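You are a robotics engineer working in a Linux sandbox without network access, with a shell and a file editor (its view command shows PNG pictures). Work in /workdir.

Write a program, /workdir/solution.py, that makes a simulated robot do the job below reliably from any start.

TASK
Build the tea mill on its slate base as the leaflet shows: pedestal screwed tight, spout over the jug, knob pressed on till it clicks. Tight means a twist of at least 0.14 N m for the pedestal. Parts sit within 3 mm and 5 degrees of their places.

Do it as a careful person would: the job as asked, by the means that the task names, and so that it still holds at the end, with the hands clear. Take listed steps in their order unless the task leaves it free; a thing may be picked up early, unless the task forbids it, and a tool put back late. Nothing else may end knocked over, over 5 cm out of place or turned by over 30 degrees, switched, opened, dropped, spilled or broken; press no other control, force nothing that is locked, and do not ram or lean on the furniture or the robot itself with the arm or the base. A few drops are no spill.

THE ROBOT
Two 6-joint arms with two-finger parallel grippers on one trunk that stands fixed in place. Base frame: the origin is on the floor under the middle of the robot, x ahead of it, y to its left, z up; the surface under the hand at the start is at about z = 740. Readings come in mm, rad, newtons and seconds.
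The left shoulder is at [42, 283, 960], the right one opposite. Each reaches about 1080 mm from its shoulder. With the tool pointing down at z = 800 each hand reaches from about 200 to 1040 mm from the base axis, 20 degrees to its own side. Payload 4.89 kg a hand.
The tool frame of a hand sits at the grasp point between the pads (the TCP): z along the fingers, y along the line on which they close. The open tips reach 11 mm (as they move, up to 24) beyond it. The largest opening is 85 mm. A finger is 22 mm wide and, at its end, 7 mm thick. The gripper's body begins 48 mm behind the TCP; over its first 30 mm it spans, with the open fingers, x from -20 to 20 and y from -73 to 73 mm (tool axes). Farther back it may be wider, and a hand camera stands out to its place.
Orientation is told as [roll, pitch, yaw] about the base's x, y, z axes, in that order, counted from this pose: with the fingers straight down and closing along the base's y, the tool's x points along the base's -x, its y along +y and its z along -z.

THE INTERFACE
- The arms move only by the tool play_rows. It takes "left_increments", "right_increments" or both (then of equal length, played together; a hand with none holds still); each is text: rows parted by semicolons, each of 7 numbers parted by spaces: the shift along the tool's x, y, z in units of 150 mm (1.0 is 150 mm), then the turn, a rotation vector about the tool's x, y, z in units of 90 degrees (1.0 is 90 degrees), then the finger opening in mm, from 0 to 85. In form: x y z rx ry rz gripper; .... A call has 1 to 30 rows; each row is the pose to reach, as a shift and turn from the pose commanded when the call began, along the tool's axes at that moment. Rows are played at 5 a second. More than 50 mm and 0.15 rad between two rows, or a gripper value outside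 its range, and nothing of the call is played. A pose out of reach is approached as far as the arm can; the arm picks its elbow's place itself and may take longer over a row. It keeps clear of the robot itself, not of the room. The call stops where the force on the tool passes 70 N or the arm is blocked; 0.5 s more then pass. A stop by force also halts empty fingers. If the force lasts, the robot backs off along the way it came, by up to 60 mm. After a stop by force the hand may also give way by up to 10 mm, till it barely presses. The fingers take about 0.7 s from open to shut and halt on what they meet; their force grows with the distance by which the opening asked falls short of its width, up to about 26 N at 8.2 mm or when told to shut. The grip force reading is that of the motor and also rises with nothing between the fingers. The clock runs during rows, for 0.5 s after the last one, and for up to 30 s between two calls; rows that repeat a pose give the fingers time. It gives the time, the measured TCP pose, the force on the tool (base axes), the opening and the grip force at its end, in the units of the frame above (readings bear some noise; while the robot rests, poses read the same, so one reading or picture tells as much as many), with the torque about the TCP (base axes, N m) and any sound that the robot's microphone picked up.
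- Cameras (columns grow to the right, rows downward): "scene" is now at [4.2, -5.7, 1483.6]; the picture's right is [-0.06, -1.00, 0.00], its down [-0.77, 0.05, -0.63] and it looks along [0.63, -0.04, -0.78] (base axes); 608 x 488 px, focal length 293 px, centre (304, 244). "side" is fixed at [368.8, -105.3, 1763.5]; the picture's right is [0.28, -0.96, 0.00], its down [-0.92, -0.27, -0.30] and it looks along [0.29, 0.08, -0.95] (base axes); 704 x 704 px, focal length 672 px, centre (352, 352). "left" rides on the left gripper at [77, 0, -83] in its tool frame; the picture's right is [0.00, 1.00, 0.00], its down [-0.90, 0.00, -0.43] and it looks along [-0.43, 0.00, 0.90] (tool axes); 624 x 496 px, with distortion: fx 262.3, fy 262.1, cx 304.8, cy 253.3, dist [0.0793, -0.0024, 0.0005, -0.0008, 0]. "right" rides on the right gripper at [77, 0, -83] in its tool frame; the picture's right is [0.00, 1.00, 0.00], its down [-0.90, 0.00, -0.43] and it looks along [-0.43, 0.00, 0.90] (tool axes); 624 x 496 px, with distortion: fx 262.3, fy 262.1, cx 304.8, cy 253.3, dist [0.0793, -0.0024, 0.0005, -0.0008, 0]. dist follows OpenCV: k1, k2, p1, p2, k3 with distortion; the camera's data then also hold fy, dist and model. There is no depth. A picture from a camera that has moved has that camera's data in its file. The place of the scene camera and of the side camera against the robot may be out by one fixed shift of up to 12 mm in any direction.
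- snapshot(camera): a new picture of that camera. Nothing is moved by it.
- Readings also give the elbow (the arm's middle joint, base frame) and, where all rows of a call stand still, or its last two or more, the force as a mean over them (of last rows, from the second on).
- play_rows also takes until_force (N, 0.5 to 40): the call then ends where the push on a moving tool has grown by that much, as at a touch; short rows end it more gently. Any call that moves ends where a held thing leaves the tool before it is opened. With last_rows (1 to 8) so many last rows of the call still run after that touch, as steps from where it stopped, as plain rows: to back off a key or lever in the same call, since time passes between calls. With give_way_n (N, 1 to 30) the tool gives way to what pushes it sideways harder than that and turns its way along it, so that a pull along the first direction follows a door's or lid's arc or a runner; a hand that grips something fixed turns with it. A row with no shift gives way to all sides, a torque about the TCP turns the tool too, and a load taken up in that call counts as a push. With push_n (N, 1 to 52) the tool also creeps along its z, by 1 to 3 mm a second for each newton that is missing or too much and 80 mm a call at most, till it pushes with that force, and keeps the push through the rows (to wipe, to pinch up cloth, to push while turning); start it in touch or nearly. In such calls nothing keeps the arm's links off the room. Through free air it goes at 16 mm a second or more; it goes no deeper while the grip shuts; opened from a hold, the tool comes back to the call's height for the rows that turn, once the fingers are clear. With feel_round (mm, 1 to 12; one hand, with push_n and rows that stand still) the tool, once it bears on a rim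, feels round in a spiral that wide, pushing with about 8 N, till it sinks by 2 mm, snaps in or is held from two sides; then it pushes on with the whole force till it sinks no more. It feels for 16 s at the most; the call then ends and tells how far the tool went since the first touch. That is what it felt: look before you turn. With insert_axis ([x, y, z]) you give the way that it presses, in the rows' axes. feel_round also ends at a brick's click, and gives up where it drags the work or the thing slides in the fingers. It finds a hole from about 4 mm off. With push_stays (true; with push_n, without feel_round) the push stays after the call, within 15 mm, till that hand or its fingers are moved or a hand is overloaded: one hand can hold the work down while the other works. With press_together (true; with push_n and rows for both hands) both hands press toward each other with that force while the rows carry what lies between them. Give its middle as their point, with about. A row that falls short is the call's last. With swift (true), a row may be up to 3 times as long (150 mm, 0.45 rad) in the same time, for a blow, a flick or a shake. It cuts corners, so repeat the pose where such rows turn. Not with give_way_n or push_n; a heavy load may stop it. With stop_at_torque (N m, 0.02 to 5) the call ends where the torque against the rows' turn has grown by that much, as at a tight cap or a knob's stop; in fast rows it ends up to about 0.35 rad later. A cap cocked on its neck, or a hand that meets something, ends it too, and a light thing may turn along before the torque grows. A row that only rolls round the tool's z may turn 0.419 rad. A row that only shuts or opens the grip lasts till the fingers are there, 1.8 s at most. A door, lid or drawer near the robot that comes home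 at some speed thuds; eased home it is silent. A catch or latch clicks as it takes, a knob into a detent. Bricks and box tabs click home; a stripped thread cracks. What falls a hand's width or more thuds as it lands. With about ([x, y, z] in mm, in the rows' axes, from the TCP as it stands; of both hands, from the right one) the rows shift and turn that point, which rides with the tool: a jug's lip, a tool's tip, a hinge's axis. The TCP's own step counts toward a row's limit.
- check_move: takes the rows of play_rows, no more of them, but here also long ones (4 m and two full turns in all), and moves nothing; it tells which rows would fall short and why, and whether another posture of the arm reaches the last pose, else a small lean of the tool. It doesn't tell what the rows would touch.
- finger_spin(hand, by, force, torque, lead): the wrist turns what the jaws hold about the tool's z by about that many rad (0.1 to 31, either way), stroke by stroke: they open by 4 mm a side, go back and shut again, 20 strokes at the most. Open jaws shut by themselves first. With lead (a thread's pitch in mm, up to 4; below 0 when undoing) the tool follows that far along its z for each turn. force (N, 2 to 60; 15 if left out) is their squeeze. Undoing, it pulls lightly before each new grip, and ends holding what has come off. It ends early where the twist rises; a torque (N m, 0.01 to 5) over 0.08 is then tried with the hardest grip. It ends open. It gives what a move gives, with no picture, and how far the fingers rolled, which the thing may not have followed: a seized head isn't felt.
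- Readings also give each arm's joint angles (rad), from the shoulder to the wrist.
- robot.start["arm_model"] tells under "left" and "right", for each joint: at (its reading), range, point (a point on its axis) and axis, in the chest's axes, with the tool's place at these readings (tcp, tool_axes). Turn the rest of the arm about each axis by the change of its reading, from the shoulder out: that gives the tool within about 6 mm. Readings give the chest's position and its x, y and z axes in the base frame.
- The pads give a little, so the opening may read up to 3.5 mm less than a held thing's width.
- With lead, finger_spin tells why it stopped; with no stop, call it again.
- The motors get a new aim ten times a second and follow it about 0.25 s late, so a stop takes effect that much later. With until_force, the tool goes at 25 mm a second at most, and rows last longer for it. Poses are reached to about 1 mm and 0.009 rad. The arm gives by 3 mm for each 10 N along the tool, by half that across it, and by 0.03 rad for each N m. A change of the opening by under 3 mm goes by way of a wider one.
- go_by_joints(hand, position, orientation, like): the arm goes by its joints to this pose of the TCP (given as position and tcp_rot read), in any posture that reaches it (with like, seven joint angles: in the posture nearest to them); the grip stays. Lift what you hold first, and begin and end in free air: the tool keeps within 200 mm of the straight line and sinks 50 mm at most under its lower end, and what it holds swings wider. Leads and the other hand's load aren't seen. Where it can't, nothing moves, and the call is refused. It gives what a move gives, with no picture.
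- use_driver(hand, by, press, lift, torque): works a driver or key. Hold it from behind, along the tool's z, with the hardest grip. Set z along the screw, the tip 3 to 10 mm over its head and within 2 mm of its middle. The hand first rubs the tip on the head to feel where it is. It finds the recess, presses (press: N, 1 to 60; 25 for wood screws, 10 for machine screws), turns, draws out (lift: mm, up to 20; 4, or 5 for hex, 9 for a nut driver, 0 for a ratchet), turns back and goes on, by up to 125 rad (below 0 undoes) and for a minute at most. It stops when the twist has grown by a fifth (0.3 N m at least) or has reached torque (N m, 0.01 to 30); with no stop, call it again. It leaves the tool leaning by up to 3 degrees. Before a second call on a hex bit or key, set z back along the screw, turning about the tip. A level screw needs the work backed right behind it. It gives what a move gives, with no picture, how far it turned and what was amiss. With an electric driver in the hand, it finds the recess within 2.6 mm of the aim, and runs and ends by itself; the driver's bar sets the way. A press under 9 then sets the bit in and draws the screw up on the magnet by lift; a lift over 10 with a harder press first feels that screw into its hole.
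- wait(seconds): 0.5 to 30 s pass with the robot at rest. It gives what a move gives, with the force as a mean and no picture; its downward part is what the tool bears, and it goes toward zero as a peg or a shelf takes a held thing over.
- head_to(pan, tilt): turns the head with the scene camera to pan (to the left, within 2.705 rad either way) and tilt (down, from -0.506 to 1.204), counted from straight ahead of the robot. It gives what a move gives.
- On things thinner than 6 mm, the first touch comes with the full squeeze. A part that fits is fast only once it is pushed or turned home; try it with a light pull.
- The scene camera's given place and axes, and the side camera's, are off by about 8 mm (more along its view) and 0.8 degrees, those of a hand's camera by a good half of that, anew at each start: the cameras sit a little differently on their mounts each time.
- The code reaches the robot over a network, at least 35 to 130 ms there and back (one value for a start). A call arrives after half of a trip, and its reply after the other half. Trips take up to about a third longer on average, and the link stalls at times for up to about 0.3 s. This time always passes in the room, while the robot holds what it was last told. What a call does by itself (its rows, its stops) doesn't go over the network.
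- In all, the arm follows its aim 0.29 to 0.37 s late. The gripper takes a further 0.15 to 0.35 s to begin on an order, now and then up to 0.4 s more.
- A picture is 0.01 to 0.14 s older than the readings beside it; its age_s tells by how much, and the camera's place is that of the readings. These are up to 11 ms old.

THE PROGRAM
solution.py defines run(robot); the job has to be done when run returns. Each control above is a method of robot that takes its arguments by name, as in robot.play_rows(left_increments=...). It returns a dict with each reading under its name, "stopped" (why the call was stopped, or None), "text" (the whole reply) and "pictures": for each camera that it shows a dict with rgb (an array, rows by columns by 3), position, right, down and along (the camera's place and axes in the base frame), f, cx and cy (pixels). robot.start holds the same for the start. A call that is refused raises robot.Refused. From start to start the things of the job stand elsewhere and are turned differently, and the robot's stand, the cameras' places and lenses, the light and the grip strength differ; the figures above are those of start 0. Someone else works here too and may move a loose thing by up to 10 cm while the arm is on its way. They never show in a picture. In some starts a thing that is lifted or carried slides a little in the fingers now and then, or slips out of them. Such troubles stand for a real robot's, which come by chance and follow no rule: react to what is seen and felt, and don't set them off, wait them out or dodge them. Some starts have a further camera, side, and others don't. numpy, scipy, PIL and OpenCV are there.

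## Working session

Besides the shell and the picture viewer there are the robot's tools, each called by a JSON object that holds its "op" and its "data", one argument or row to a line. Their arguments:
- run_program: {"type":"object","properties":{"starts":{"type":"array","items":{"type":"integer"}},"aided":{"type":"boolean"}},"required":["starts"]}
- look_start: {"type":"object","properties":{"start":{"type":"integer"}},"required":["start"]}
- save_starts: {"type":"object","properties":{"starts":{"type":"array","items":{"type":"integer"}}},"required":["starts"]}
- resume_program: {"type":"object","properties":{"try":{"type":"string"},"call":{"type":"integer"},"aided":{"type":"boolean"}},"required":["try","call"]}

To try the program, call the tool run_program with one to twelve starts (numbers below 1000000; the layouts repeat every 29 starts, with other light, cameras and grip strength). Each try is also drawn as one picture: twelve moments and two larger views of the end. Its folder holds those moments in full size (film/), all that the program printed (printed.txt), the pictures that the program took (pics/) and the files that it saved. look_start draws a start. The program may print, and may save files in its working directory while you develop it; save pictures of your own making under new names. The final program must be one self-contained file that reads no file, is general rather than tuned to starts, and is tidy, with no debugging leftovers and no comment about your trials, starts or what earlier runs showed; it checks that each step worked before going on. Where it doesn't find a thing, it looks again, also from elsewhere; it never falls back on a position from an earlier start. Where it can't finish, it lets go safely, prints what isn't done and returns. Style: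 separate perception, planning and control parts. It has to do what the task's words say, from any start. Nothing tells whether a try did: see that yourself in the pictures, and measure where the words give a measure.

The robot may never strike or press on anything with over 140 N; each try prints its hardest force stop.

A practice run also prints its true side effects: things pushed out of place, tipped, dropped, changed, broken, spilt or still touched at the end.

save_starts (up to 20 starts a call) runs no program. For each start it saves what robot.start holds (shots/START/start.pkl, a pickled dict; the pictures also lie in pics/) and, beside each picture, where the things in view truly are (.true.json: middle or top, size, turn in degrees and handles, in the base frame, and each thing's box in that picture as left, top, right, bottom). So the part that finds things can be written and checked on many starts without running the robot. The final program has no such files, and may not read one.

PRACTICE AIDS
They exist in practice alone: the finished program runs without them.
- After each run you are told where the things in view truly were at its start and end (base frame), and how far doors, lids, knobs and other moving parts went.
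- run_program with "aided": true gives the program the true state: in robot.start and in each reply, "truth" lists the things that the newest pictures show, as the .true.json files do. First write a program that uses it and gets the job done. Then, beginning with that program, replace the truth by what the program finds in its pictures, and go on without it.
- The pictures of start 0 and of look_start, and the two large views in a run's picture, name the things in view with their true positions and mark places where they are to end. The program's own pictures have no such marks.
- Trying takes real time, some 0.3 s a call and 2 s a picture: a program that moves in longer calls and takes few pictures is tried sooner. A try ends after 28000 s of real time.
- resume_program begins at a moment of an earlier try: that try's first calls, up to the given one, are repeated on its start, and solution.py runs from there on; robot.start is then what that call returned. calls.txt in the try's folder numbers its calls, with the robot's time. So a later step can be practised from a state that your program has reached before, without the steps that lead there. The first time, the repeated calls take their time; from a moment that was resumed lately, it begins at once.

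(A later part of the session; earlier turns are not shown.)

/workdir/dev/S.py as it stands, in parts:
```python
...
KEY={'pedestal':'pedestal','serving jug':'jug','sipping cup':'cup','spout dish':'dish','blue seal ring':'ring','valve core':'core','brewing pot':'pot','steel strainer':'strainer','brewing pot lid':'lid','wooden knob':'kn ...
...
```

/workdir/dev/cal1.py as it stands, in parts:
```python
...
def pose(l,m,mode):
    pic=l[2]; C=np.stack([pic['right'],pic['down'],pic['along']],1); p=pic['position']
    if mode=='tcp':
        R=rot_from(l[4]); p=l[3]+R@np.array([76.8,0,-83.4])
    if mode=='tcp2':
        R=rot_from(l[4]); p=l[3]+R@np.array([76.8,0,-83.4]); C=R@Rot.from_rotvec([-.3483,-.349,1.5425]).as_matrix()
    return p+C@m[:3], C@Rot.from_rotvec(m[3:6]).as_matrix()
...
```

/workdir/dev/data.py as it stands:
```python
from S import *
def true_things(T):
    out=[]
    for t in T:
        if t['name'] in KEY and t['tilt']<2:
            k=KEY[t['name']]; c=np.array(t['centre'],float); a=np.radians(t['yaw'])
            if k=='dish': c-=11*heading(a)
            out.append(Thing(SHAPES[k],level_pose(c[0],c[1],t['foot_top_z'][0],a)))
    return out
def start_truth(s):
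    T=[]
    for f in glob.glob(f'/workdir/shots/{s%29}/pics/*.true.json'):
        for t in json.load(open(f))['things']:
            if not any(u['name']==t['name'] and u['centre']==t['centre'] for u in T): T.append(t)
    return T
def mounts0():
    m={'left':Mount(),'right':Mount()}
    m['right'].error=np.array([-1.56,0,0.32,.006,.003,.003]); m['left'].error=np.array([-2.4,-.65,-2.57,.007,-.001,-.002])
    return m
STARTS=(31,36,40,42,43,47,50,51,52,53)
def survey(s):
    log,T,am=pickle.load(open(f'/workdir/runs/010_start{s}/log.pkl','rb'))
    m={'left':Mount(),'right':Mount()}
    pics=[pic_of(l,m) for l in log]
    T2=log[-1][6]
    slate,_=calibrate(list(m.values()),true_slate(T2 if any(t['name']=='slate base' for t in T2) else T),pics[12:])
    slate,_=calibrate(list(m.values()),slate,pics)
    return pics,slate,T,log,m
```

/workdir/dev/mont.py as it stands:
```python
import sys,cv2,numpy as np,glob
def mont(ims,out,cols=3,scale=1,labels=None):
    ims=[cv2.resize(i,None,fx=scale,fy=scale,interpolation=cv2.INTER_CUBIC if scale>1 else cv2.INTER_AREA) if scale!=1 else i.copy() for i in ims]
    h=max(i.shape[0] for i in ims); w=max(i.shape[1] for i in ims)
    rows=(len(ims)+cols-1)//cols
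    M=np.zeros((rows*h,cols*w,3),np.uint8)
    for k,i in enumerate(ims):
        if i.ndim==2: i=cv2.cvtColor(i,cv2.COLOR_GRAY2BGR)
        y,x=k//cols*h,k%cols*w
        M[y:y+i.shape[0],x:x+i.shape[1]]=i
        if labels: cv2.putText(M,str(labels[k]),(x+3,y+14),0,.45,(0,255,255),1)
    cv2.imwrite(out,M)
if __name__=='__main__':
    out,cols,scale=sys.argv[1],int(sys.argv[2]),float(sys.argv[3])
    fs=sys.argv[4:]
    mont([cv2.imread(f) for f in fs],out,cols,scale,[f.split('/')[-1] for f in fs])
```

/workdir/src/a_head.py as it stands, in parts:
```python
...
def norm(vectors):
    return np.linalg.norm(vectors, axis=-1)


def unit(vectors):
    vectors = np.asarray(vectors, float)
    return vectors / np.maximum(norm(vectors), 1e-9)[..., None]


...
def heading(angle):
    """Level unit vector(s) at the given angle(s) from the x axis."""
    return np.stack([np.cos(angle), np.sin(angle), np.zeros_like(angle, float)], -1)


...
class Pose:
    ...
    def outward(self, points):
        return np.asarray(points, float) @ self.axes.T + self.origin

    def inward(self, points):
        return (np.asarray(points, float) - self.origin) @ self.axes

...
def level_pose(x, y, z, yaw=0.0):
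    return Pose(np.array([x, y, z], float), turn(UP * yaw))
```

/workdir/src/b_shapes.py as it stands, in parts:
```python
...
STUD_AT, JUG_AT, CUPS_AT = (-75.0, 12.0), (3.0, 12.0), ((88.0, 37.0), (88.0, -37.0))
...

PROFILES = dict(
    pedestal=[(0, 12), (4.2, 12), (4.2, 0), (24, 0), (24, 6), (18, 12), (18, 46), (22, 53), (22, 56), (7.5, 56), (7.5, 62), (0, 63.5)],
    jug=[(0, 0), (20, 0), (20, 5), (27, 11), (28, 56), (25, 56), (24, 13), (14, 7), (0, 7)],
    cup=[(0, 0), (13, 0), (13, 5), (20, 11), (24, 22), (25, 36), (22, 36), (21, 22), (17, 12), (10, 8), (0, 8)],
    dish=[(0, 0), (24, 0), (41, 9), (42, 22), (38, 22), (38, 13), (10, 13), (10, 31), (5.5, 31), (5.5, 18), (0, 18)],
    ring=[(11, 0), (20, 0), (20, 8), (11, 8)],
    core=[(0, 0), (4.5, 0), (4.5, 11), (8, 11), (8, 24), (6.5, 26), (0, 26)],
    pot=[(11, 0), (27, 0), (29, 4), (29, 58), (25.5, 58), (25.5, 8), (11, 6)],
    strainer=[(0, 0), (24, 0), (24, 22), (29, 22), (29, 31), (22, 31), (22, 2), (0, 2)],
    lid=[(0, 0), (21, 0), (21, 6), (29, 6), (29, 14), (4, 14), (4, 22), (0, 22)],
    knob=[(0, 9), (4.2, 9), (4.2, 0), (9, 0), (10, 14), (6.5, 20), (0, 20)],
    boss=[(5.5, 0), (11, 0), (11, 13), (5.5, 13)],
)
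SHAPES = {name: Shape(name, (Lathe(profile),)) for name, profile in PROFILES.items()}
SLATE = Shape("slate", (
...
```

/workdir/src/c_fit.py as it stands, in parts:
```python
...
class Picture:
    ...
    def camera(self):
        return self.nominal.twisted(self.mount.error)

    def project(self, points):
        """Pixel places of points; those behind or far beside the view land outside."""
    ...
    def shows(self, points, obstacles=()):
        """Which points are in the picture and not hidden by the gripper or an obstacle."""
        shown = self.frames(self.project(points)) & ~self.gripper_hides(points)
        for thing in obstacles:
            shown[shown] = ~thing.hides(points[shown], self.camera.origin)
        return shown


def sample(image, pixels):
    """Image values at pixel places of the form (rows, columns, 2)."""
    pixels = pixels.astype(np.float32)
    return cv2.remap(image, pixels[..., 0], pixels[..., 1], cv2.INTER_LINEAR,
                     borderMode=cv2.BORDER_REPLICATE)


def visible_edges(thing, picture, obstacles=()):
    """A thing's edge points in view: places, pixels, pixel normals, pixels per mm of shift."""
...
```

View /workdir/tmp/a.png

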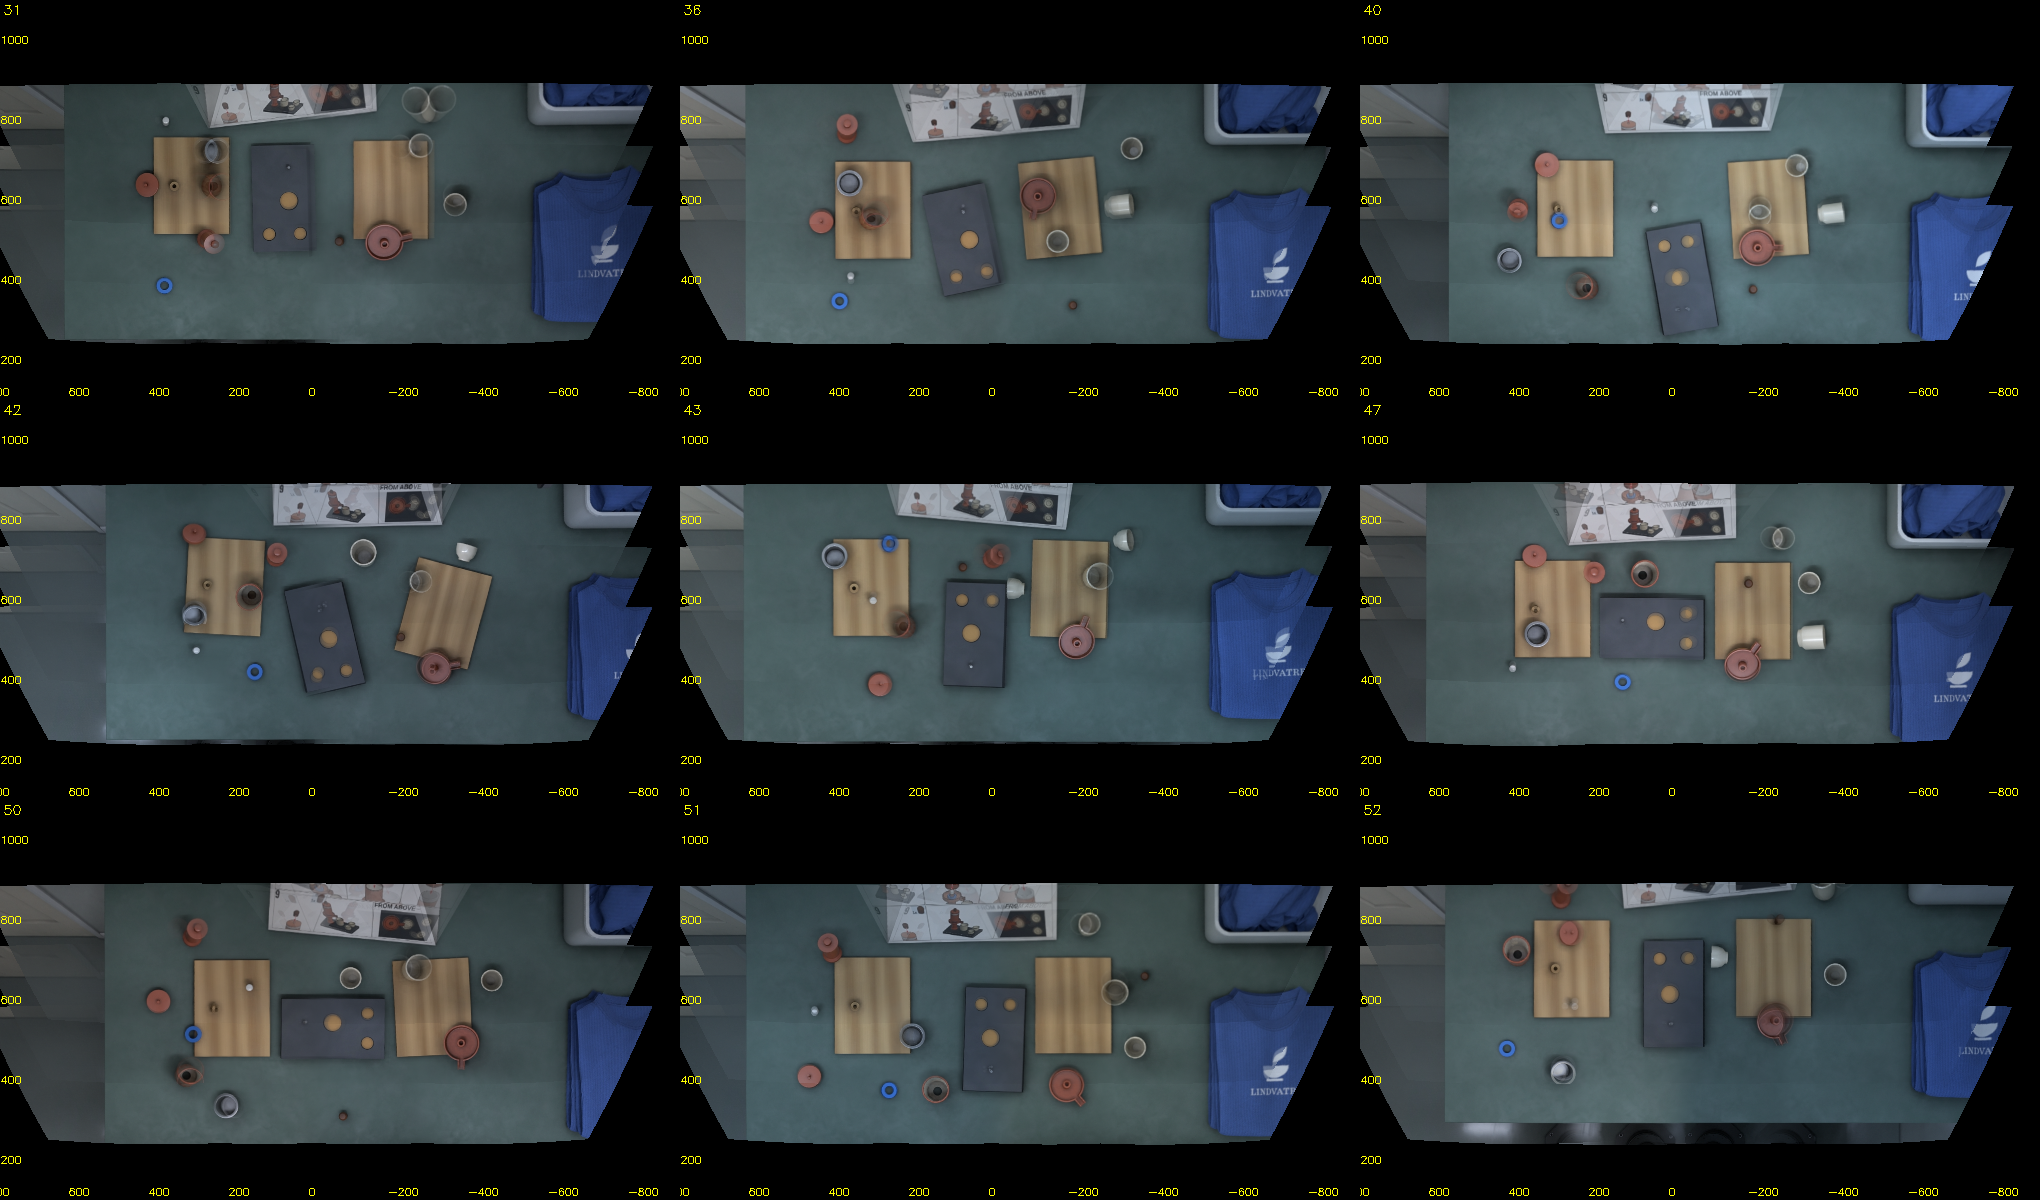

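```bash
cd /workdir; python3 - <<'E'
s=open('src/b_shapes.py').read()
a=s.index('PROFILES = dict('); b=s.index('SHAPES = {')
s=s[:a]+'''PROFILES = dict(
    pedestal=[(0, 12), (4.2, 12), (4.2, 0), (23.8, 0), (24, 5), (17.7, 10), (17.6, 46), (21.7, 53), (21.9, 55.8), (7.7, 56), (7.8, 62.5), (0, 64)],
    jug=[(0, 0), (20, 0), (20, 5), (26.4, 11.7), (28, 55.9), (24.8, 55.9), (24, 13), (14, 7), (0, 7)],
    cup=[(0, 0), (13.2, 0), (13.2, 5), (20.3, 11), (23.8, 21.8), (25, 35.9), (21.9, 35.9), (21, 22), (17, 12), (10, 8), (0, 8)],
    dish=[(0, 0), (24, 0), (40.9, 9.2), (41.8, 22.2), (38.5, 22.2), (38, 13), (9.8, 13), (8.7, 30.9), (5.1, 30.9), (5, 18), (0, 18)],
    ring=[(10.8, 0.2), (19.4, 0.3), (19.9, 8), (10.5, 8)],
    core=[(0, 0), (3.2, 0), (3.5, 11), (7.6, 11), (7.8, 24.7), (0, 26)],
    pot=[(11.5, 0), (27, 0), (28.5, 3.8), (28.9, 57.6), (25.3, 57.6), (24.5, 8), (10.8, 6)],
    strainer=[(0, 0), (23.5, 0), (24, 22), (28.5, 21.8), (28.7, 30.8), (22.5, 30.8), (22, 2), (0, 2)],
    lid=[(0, 0), (20.8, 0), (21, 6), (28.5, 6), (28.8, 13.8), (4, 14), (3.8, 21.7), (0, 22)],
    knob=[(0, 9), (4.2, 9), (4.2, 0), (8.8, 0), (10.1, 14.6), (7.1, 20), (0, 20)],
    boss=[(5.5, 0), (11, 0), (11, 13), (5.5, 13)],
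)
'''+s[b:]
open('src/b_shapes.py','w').write(s)
E
cat > dev/col.py <<'E'
from data import *
def surf(L,sp=2.):
    P=[];N=[];K=[]
    for i,(a,b) in enumerate(zip(L.profile,np.roll(L.profile,-1,0))):
        if a[0]==0 and b[0]==0: continue
        n=max(1,int(norm(b-a)/sp))
        for k in range(n):
            r,z=a+(b-a)*(k+.5)/n; m=max(4,int(2*np.pi*r/sp)); ray=heading(np.arange(m)*2*np.pi/m)
            P.append(ray*r+UP*z); N.append(ray*L.normals[i,0]+UP*L.normals[i,1]); K+=[i]*m
    return np.concatenate(P),np.concatenate(N),np.array(K)
def collect(pics,slate,T,tag,out):
    things=[fit(t,[p for p in pics if norm(p.camera.origin-t.pose.origin)<450] or pics,ON_TABLE) for t in true_things(T)]
    things=[t for t in things if t.support>.6]
    allp=np.array([t['centre'] for t in T if t['name'] in KEY])
    for ip,p in enumerate(pics):
        img=cv2.GaussianBlur(p.rgb.astype(np.float32),(0,0),.8); eye=p.camera.origin
        def add(label,P):
            if not len(P): return
            P=P[p.shows(P,things)]
            if len(P)>3: out.append((tag,ip,label,sample(img,p.project(P)[None])[0]))
        for t in things:
            P,N,K=surf(t.shape.body); P=t.pose.outward(P); N=N@t.pose.axes.T
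            ok=(unit(eye-P)*N).sum(1)>.3
            e=visible_edges(t,p)[1]
            if len(e)<10: continue
            hull=cv2.convexHull(e.astype(np.float32)); q=p.project(P)
            ok[ok]=[cv2.pointPolygonTest(hull,(float(u[0]),float(u[1])),True)>1.5 for u in q[ok]]
            if t.shape.name=='pot': add('potin',P[ok&(K==4)]); add('pot',P[ok&(K==2)])
            else: add(t.shape.name,P[ok])
        rng=np.random.default_rng(ip)
        def far(P,r=60):
            d=unit(eye-P); w=allp[None]-P[:,None]; al=(w*d[:,None]).sum(-1).clip(0,120); return P[(norm(w-al[...,None]*d[:,None])>r).all(1)]
        P=rng.uniform([-125,-70,20],[125,70,20],(600,3)); ok=np.all([norm(P[:,:2]-c)>28 for c in (JUG_AT,*CUPS_AT,STUD_AT)],0)
        add('slate',far(slate.pose.outward(P[ok])))
        add('cork',far(slate.pose.outward(np.concatenate([rng.uniform(-7,7,(20,3))*[1,1,0]+[*c,16] for c in (JUG_AT,*CUPS_AT)]))))
        R=[]
        for t in T:
            if 'board' in t['name']:
                b=level_pose(*t['centre'][:2],748,np.radians(t['yaw'])); R.append((b,95,120))
                add('wood',far(b.outward(rng.uniform([-90,-115,0],[90,115,0],(500,3))),48))
            if 'leaflet' in t['name']: lx=t['centre'][0]-125
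        R.append((slate.pose,145,90))
        P=rng.uniform([310,-480,740],[lx,520,740],(4000,3))
        for b,hx,hy in R: P=P[(np.abs(b.inward(P)[:,:2])>[hx+8,hy+8]).any(1)]
        add('table',far(P,50))
out=[]
for s in STARTS:
    pics,slate,T,lg,m=survey(s); collect(pics,slate,T,s,out)
pickle.dump(out,open('tmp/colours.pkl','wb'))
E
time python3 dev/col.py; cat > dev/col2.py <<'E'
from S import *
out=pickle.load(open('tmp/colours.pkl','rb'))
def feat(c):
    l=np.log(c+8); return np.c_[l[:,0]-l[:,1],l[:,2]-l[:,1],l.mean(1)]
ref={(o[0],o[1]):np.median(feat(o[3]),0) for o in out if o[2]=='table' and len(o[3])>30}
for s in sorted({k[0] for k in ref}):
    for h in (0,1):
        v=np.array([r for k,r in ref.items() if k[0]==s and k[1]<12 and k[1]%2==h]); print(s,h,v.mean(0),v.std(0))
D={}
for o in out:
    if (o[0],o[1]) in ref: D.setdefault(o[2],[]).append(feat(o[3])-ref[o[0],o[1]])
D={k:np.concatenate(v) for k,v in D.items()}
pickle.dump(D,open('tmp/D.pkl','wb'))
cols=dict(table=(0,160,0),slate=(160,80,80),wood=(0,200,255),cork=(0,120,160),ring=(255,120,0),knob=(200,0,200),core=(255,255,255),strainer=(255,255,0),jug=(180,180,180),cup=(150,220,150),potin=(100,100,255),pot=(0,0,255),dish=(0,0,255),lid=(0,0,255),pedestal=(0,0,255))
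ims=[]
for (i,j,ri,rj) in ((0,1,(-.7,1.4),(-.7,.9)),(0,2,(-.7,1.4),(-1.6,1.3)),(1,2,(-.7,.9),(-1.6,1.3))):
    im=np.zeros((800,660,3),np.uint8)
    for k in cols:
        v=D[k][np.random.permutation(len(D[k]))[:1500]]
        for u in v: cv2.circle(im,(int((u[i]-ri[0])/(ri[1]-ri[0])*660),int(800-(u[j]-rj[0])/(rj[1]-rj[0])*800)),1,cols[k],-1)
    for n,k in enumerate(cols): cv2.putText(im,k,(5,15+14*n),0,.45,cols[k])
    ims.append(im)
for k,v in D.items(): print(k,len(v),np.median(v,0),v.std(0),np.percentile(v,[2,98],axis=0).T.ravel())
mont(ims,'tmp/a.png',3)
E
python3 dev/col2.py
```

```text
Traceback (most recent call last):
  File "/workdir/dev/col.py", line 48, in <module>
    pics,slate,T,lg,m=survey(s); collect(pics,slate,T,s,out)
                                 ~~~~~~~^^^^^^^^^^^^^^^^^^^^
  File "/workdir/dev/col.py", line 43, in collect
    P=rng.uniform([310,-480,740],[lx,520,740],(4000,3))
                                  ^^
UnboundLocalError: cannot access local variable 'lx' where it is not associated with a value

real	1m3.999s
user	1m3.555s
sys	0m0.656s
Traceback (most recent call last):
  File "/workdir/dev/col2.py", line 2, in <module>
    out=pickle.load(open('tmp/colours.pkl','rb'))
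                    ~~~~^^^^^^^^^^^^^^^^^^^^^^^^
FileNotFoundError: [Errno 2] No such file or directory: 'tmp/colours.pkl'
```

View /workdir/tmp/a.png

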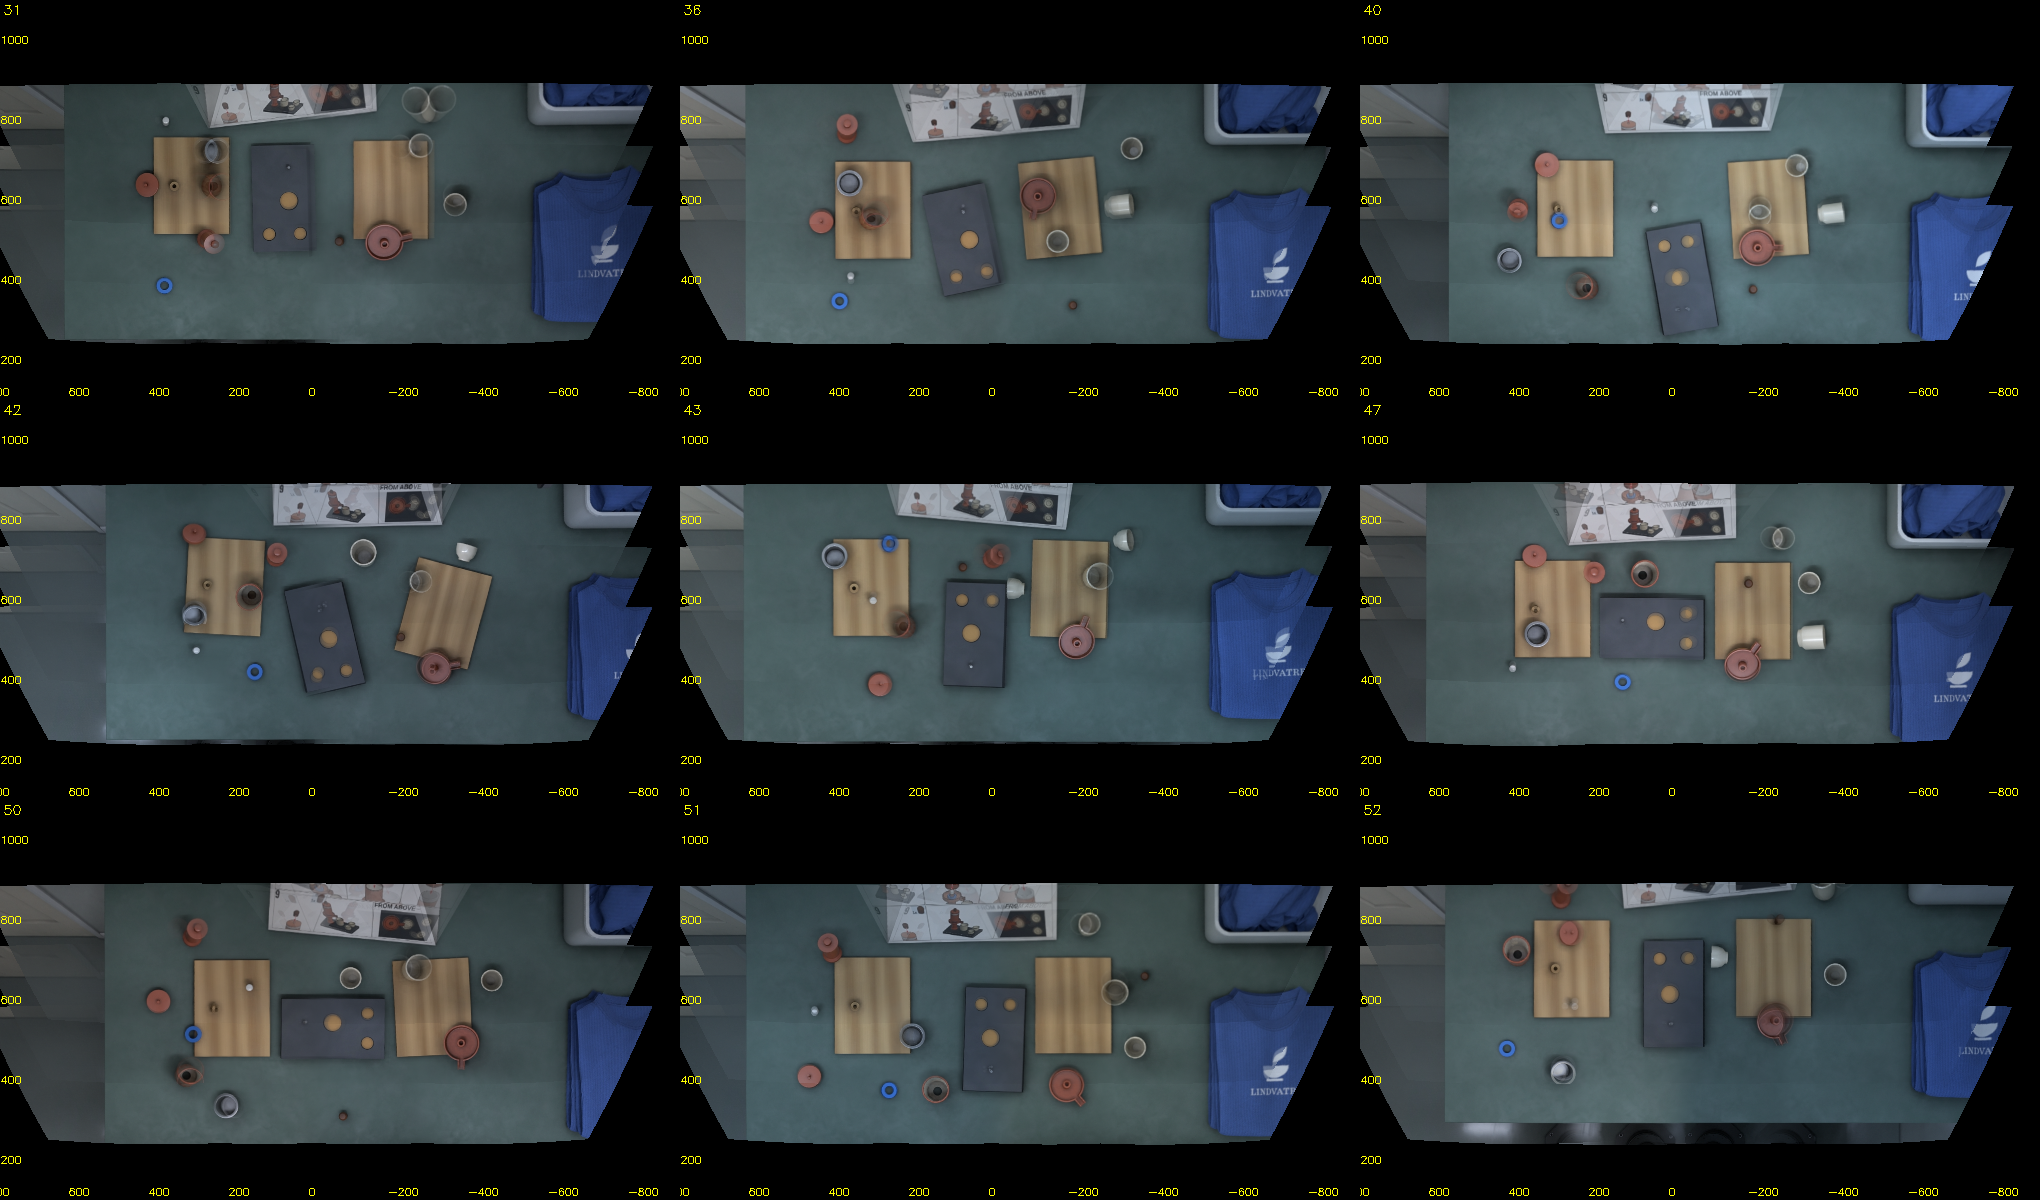

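```bash
cd /workdir; sed -i 's/^        R=\[\]/        R=[]; lx=720/' dev/col.py; time python3 dev/col.py && python3 dev/col2.py
```

```text
31 0 [-0.195  0.007  4.42 ] [0.004 0.001 0.079]
31 1 [-0.185  0.025  4.383] [0.002 0.001 0.072]
36 0 [-0.173  0.016  4.525] [0.003 0.001 0.049]
36 1 [-0.213  0.025  4.444] [0.002 0.001 0.074]
40 0 [-0.203  0.026  4.66 ] [0.003 0.001 0.024]
40 1 [-0.238  0.046  4.695] [0.001 0.002 0.028]
42 0 [-0.228  0.052  4.455] [0.003 0.001 0.058]
42 1 [-0.2    0.055  4.411] [0.001 0.002 0.051]
43 0 [-0.211  0.026  4.535] [0.005 0.001 0.02 ]
43 1 [-0.264  0.057  4.447] [0.003 0.002 0.061]
47 0 [-0.17   0.022  4.584] [0.005 0.001 0.045]
47 1 [-0.198  0.024  4.51 ] [0.003 0.002 0.039]
50 0 [-0.162  0.002  4.422] [0.003 0.001 0.067]
50 1 [-0.178  0.024  4.454] [0.004 0.001 0.083]
51 0 [-0.24   0.056  4.454] [0.004 0.001 0.059]
51 1 [-0.188 -0.007  4.445] [0.002 0.002 0.094]
52 0 [-0.188  0.022  4.55 ] [0.005 0.001 0.039]
52 1 [-0.266  0.078  4.342] [0.004 0.001 0.069]
53 0 [-0.249  0.063  4.664] [0.003 0.001 0.054]
53 1 [-0.205  0.04   4.72 ] [0.004 0.001 0.062]
ring 10050 [-0.339  0.515  0.132] [0.12  0.064 0.372] [-0.6   -0.015  0.357  0.668 -1.013  0.361]
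core 3586 [0.158 0.015 0.484] [0.042 0.039 0.376] [ 0.09   0.268 -0.117  0.037 -0.488  0.915]
potin 27822 [ 0.269 -0.088 -0.072] [0.058 0.024 0.222] [ 0.214  0.45  -0.158 -0.057 -0.6    0.288]
pot 41087 [ 0.634 -0.212 -0.476] [0.07  0.074 0.208] [ 0.439  0.717 -0.365 -0.112 -1.018 -0.103]
strainer 44916 [ 0.137  0.057 -0.275] [0.062 0.068 0.47 ] [ 0.012  0.316 -0.195  0.094 -0.92   0.746]
slate 57202 [ 0.103  0.106 -0.162] [0.01  0.01  0.098] [ 0.084  0.123  0.081  0.122 -0.409  0.001]
cork 8669 [ 0.385 -0.342  0.273] [0.009 0.009 0.096] [ 0.364  0.4   -0.355 -0.325  0.021  0.436]
wood 57792 [ 0.342 -0.26   0.302] [0.021 0.026 0.135] [ 0.309  0.384 -0.316 -0.205 -0.013  0.507]
table 110866 [0. 0. 0.] [0.017 0.01  0.095] [-0.021  0.025 -0.015  0.014 -0.255  0.139]
jug 44112 [ 0.204 -0.082  0.112] [0.037 0.033 0.242] [ 0.127  0.285 -0.181 -0.046 -0.413  0.623]
cup 65502 [ 0.205 -0.081  0.079] [0.042 0.046 0.248] [ 0.116  0.332 -0.242 -0.032 -0.469  0.629]
knob 7791 [ 0.461 -0.156 -0.654] [0.072 0.084 0.436] [ 0.28   0.59  -0.393 -0.059 -1.501 -0.056]
lid 21093 [ 0.6  -0.1   0.18] [0.064 0.05  0.202] [ 0.449  0.727 -0.259 -0.026 -0.532  0.399]
pedestal 34096 [ 0.635 -0.147 -0.316] [0.077 0.061 0.29 ] [ 0.446  0.753 -0.265 -0.045 -0.739  0.263]
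dish 43366 [ 0.628 -0.122 -0.055] [0.099 0.078 0.3  ] [ 0.45   0.846 -0.32  -0.011 -0.832  0.26 ]
real	1m7.387s
user	1m6.815s
sys	0m0.756s
```

View /workdir/tmp/a.png

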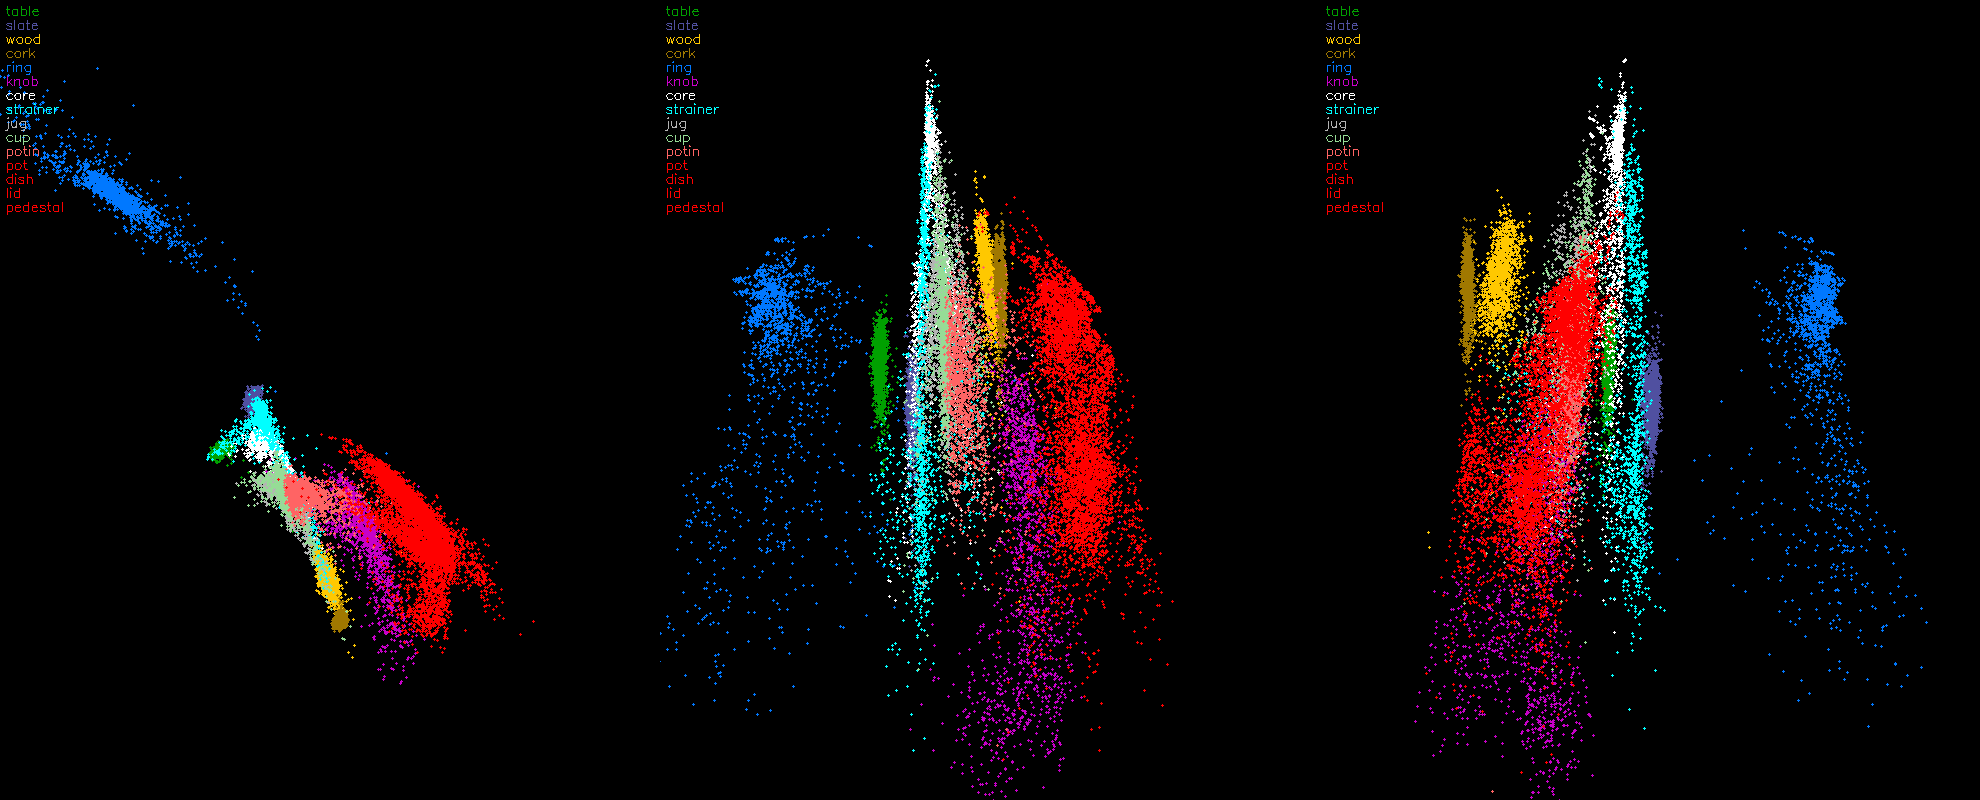

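```bash
cd /workdir; cat > dev/col3.py <<'E'
from S import *
D=pickle.load(open('tmp/D.pkl','rb')); rng=np.random.default_rng(0)
groups=dict(table=(['table'],1),slate=(['slate'],1),wood=(['wood'],1),cork=(['cork'],1),blue=(['ring'],1),clay=(['pot','dish','lid','pedestal'],3),brown=(['knob'],2),glaze=(['jug','cup','jug','cup','potin'],2),grey=(['core','strainer'],2))
for g,(ks,n) in groups.items():
    X=np.concatenate([D[k][rng.integers(len(D[k]),size=4000)] for k in ks])
    if g=='grey': X=X[(X[:,0]>.07)&(X[:,1]>-.05)]
    if g=='glaze': X=X[X[:,1]>-.19]
    if g in('table','slate','wood'): X=X[(np.abs(X-np.median(X,0))[:,:2]<.07).all(1)]
    best=None
    for rep in range(5):
        mu=X[rng.integers(len(X),size=n)]; sg=np.tile(X.std(0),(n,1)); w=np.ones(n)/n
        for it in range(60):
            L=w*np.exp(-.5*(((X[:,None]-mu)/sg)**2).sum(-1))/sg.prod(1)+1e-9; R=L/L.sum(1,keepdims=True)
            w=R.mean(0); mu=R.T@X/R.sum(0)[:,None]; sg=np.sqrt(R.T@X**2/R.sum(0)[:,None]-mu**2+[.015**2,.015**2,.15**2])
        s=np.log(L.sum(1)).mean()
        if best is None or s>best[0]: best=(s,w,mu,sg)
    for w,m,s in zip(*best[1:]): print(g,round(w,2),m.round(2),s.round(3))
E
python3 dev/col3.py
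```

```text
table 1.0 [ 0.   -0.   -0.01] [0.019 0.017 0.176]
slate 1.0 [ 0.1   0.1  -0.17] [0.018 0.018 0.179]
wood 1.0 [ 0.34 -0.26  0.3 ] [0.023 0.029 0.194]
cork 1.0 [ 0.38 -0.34  0.27] [0.018 0.017 0.178]
blue 1.0 [-0.33  0.51 -0.02] [0.12  0.066 0.397]
clay 0.2 [ 0.53 -0.06  0.14] [0.049 0.029 0.223]
clay 0.51 [ 0.65 -0.22 -0.46] [0.083 0.068 0.275]
clay 0.29 [ 0.62 -0.11  0.05] [0.037 0.029 0.228]
brown 0.25 [ 0.53 -0.3  -0.93] [0.04  0.071 0.312]
brown 0.75 [ 0.43 -0.14 -0.64] [0.065 0.045 0.471]
glaze 0.17 [ 0.29 -0.12 -0.1 ] [0.074 0.036 0.295]
glaze 0.83 [ 0.21 -0.08  0.1 ] [0.036 0.027 0.275]
grey 0.46 [ 0.13  0.05 -0.19] [0.026 0.032 0.453]
grey 0.54 [0.16 0.02 0.54] [0.03  0.032 0.336]
```

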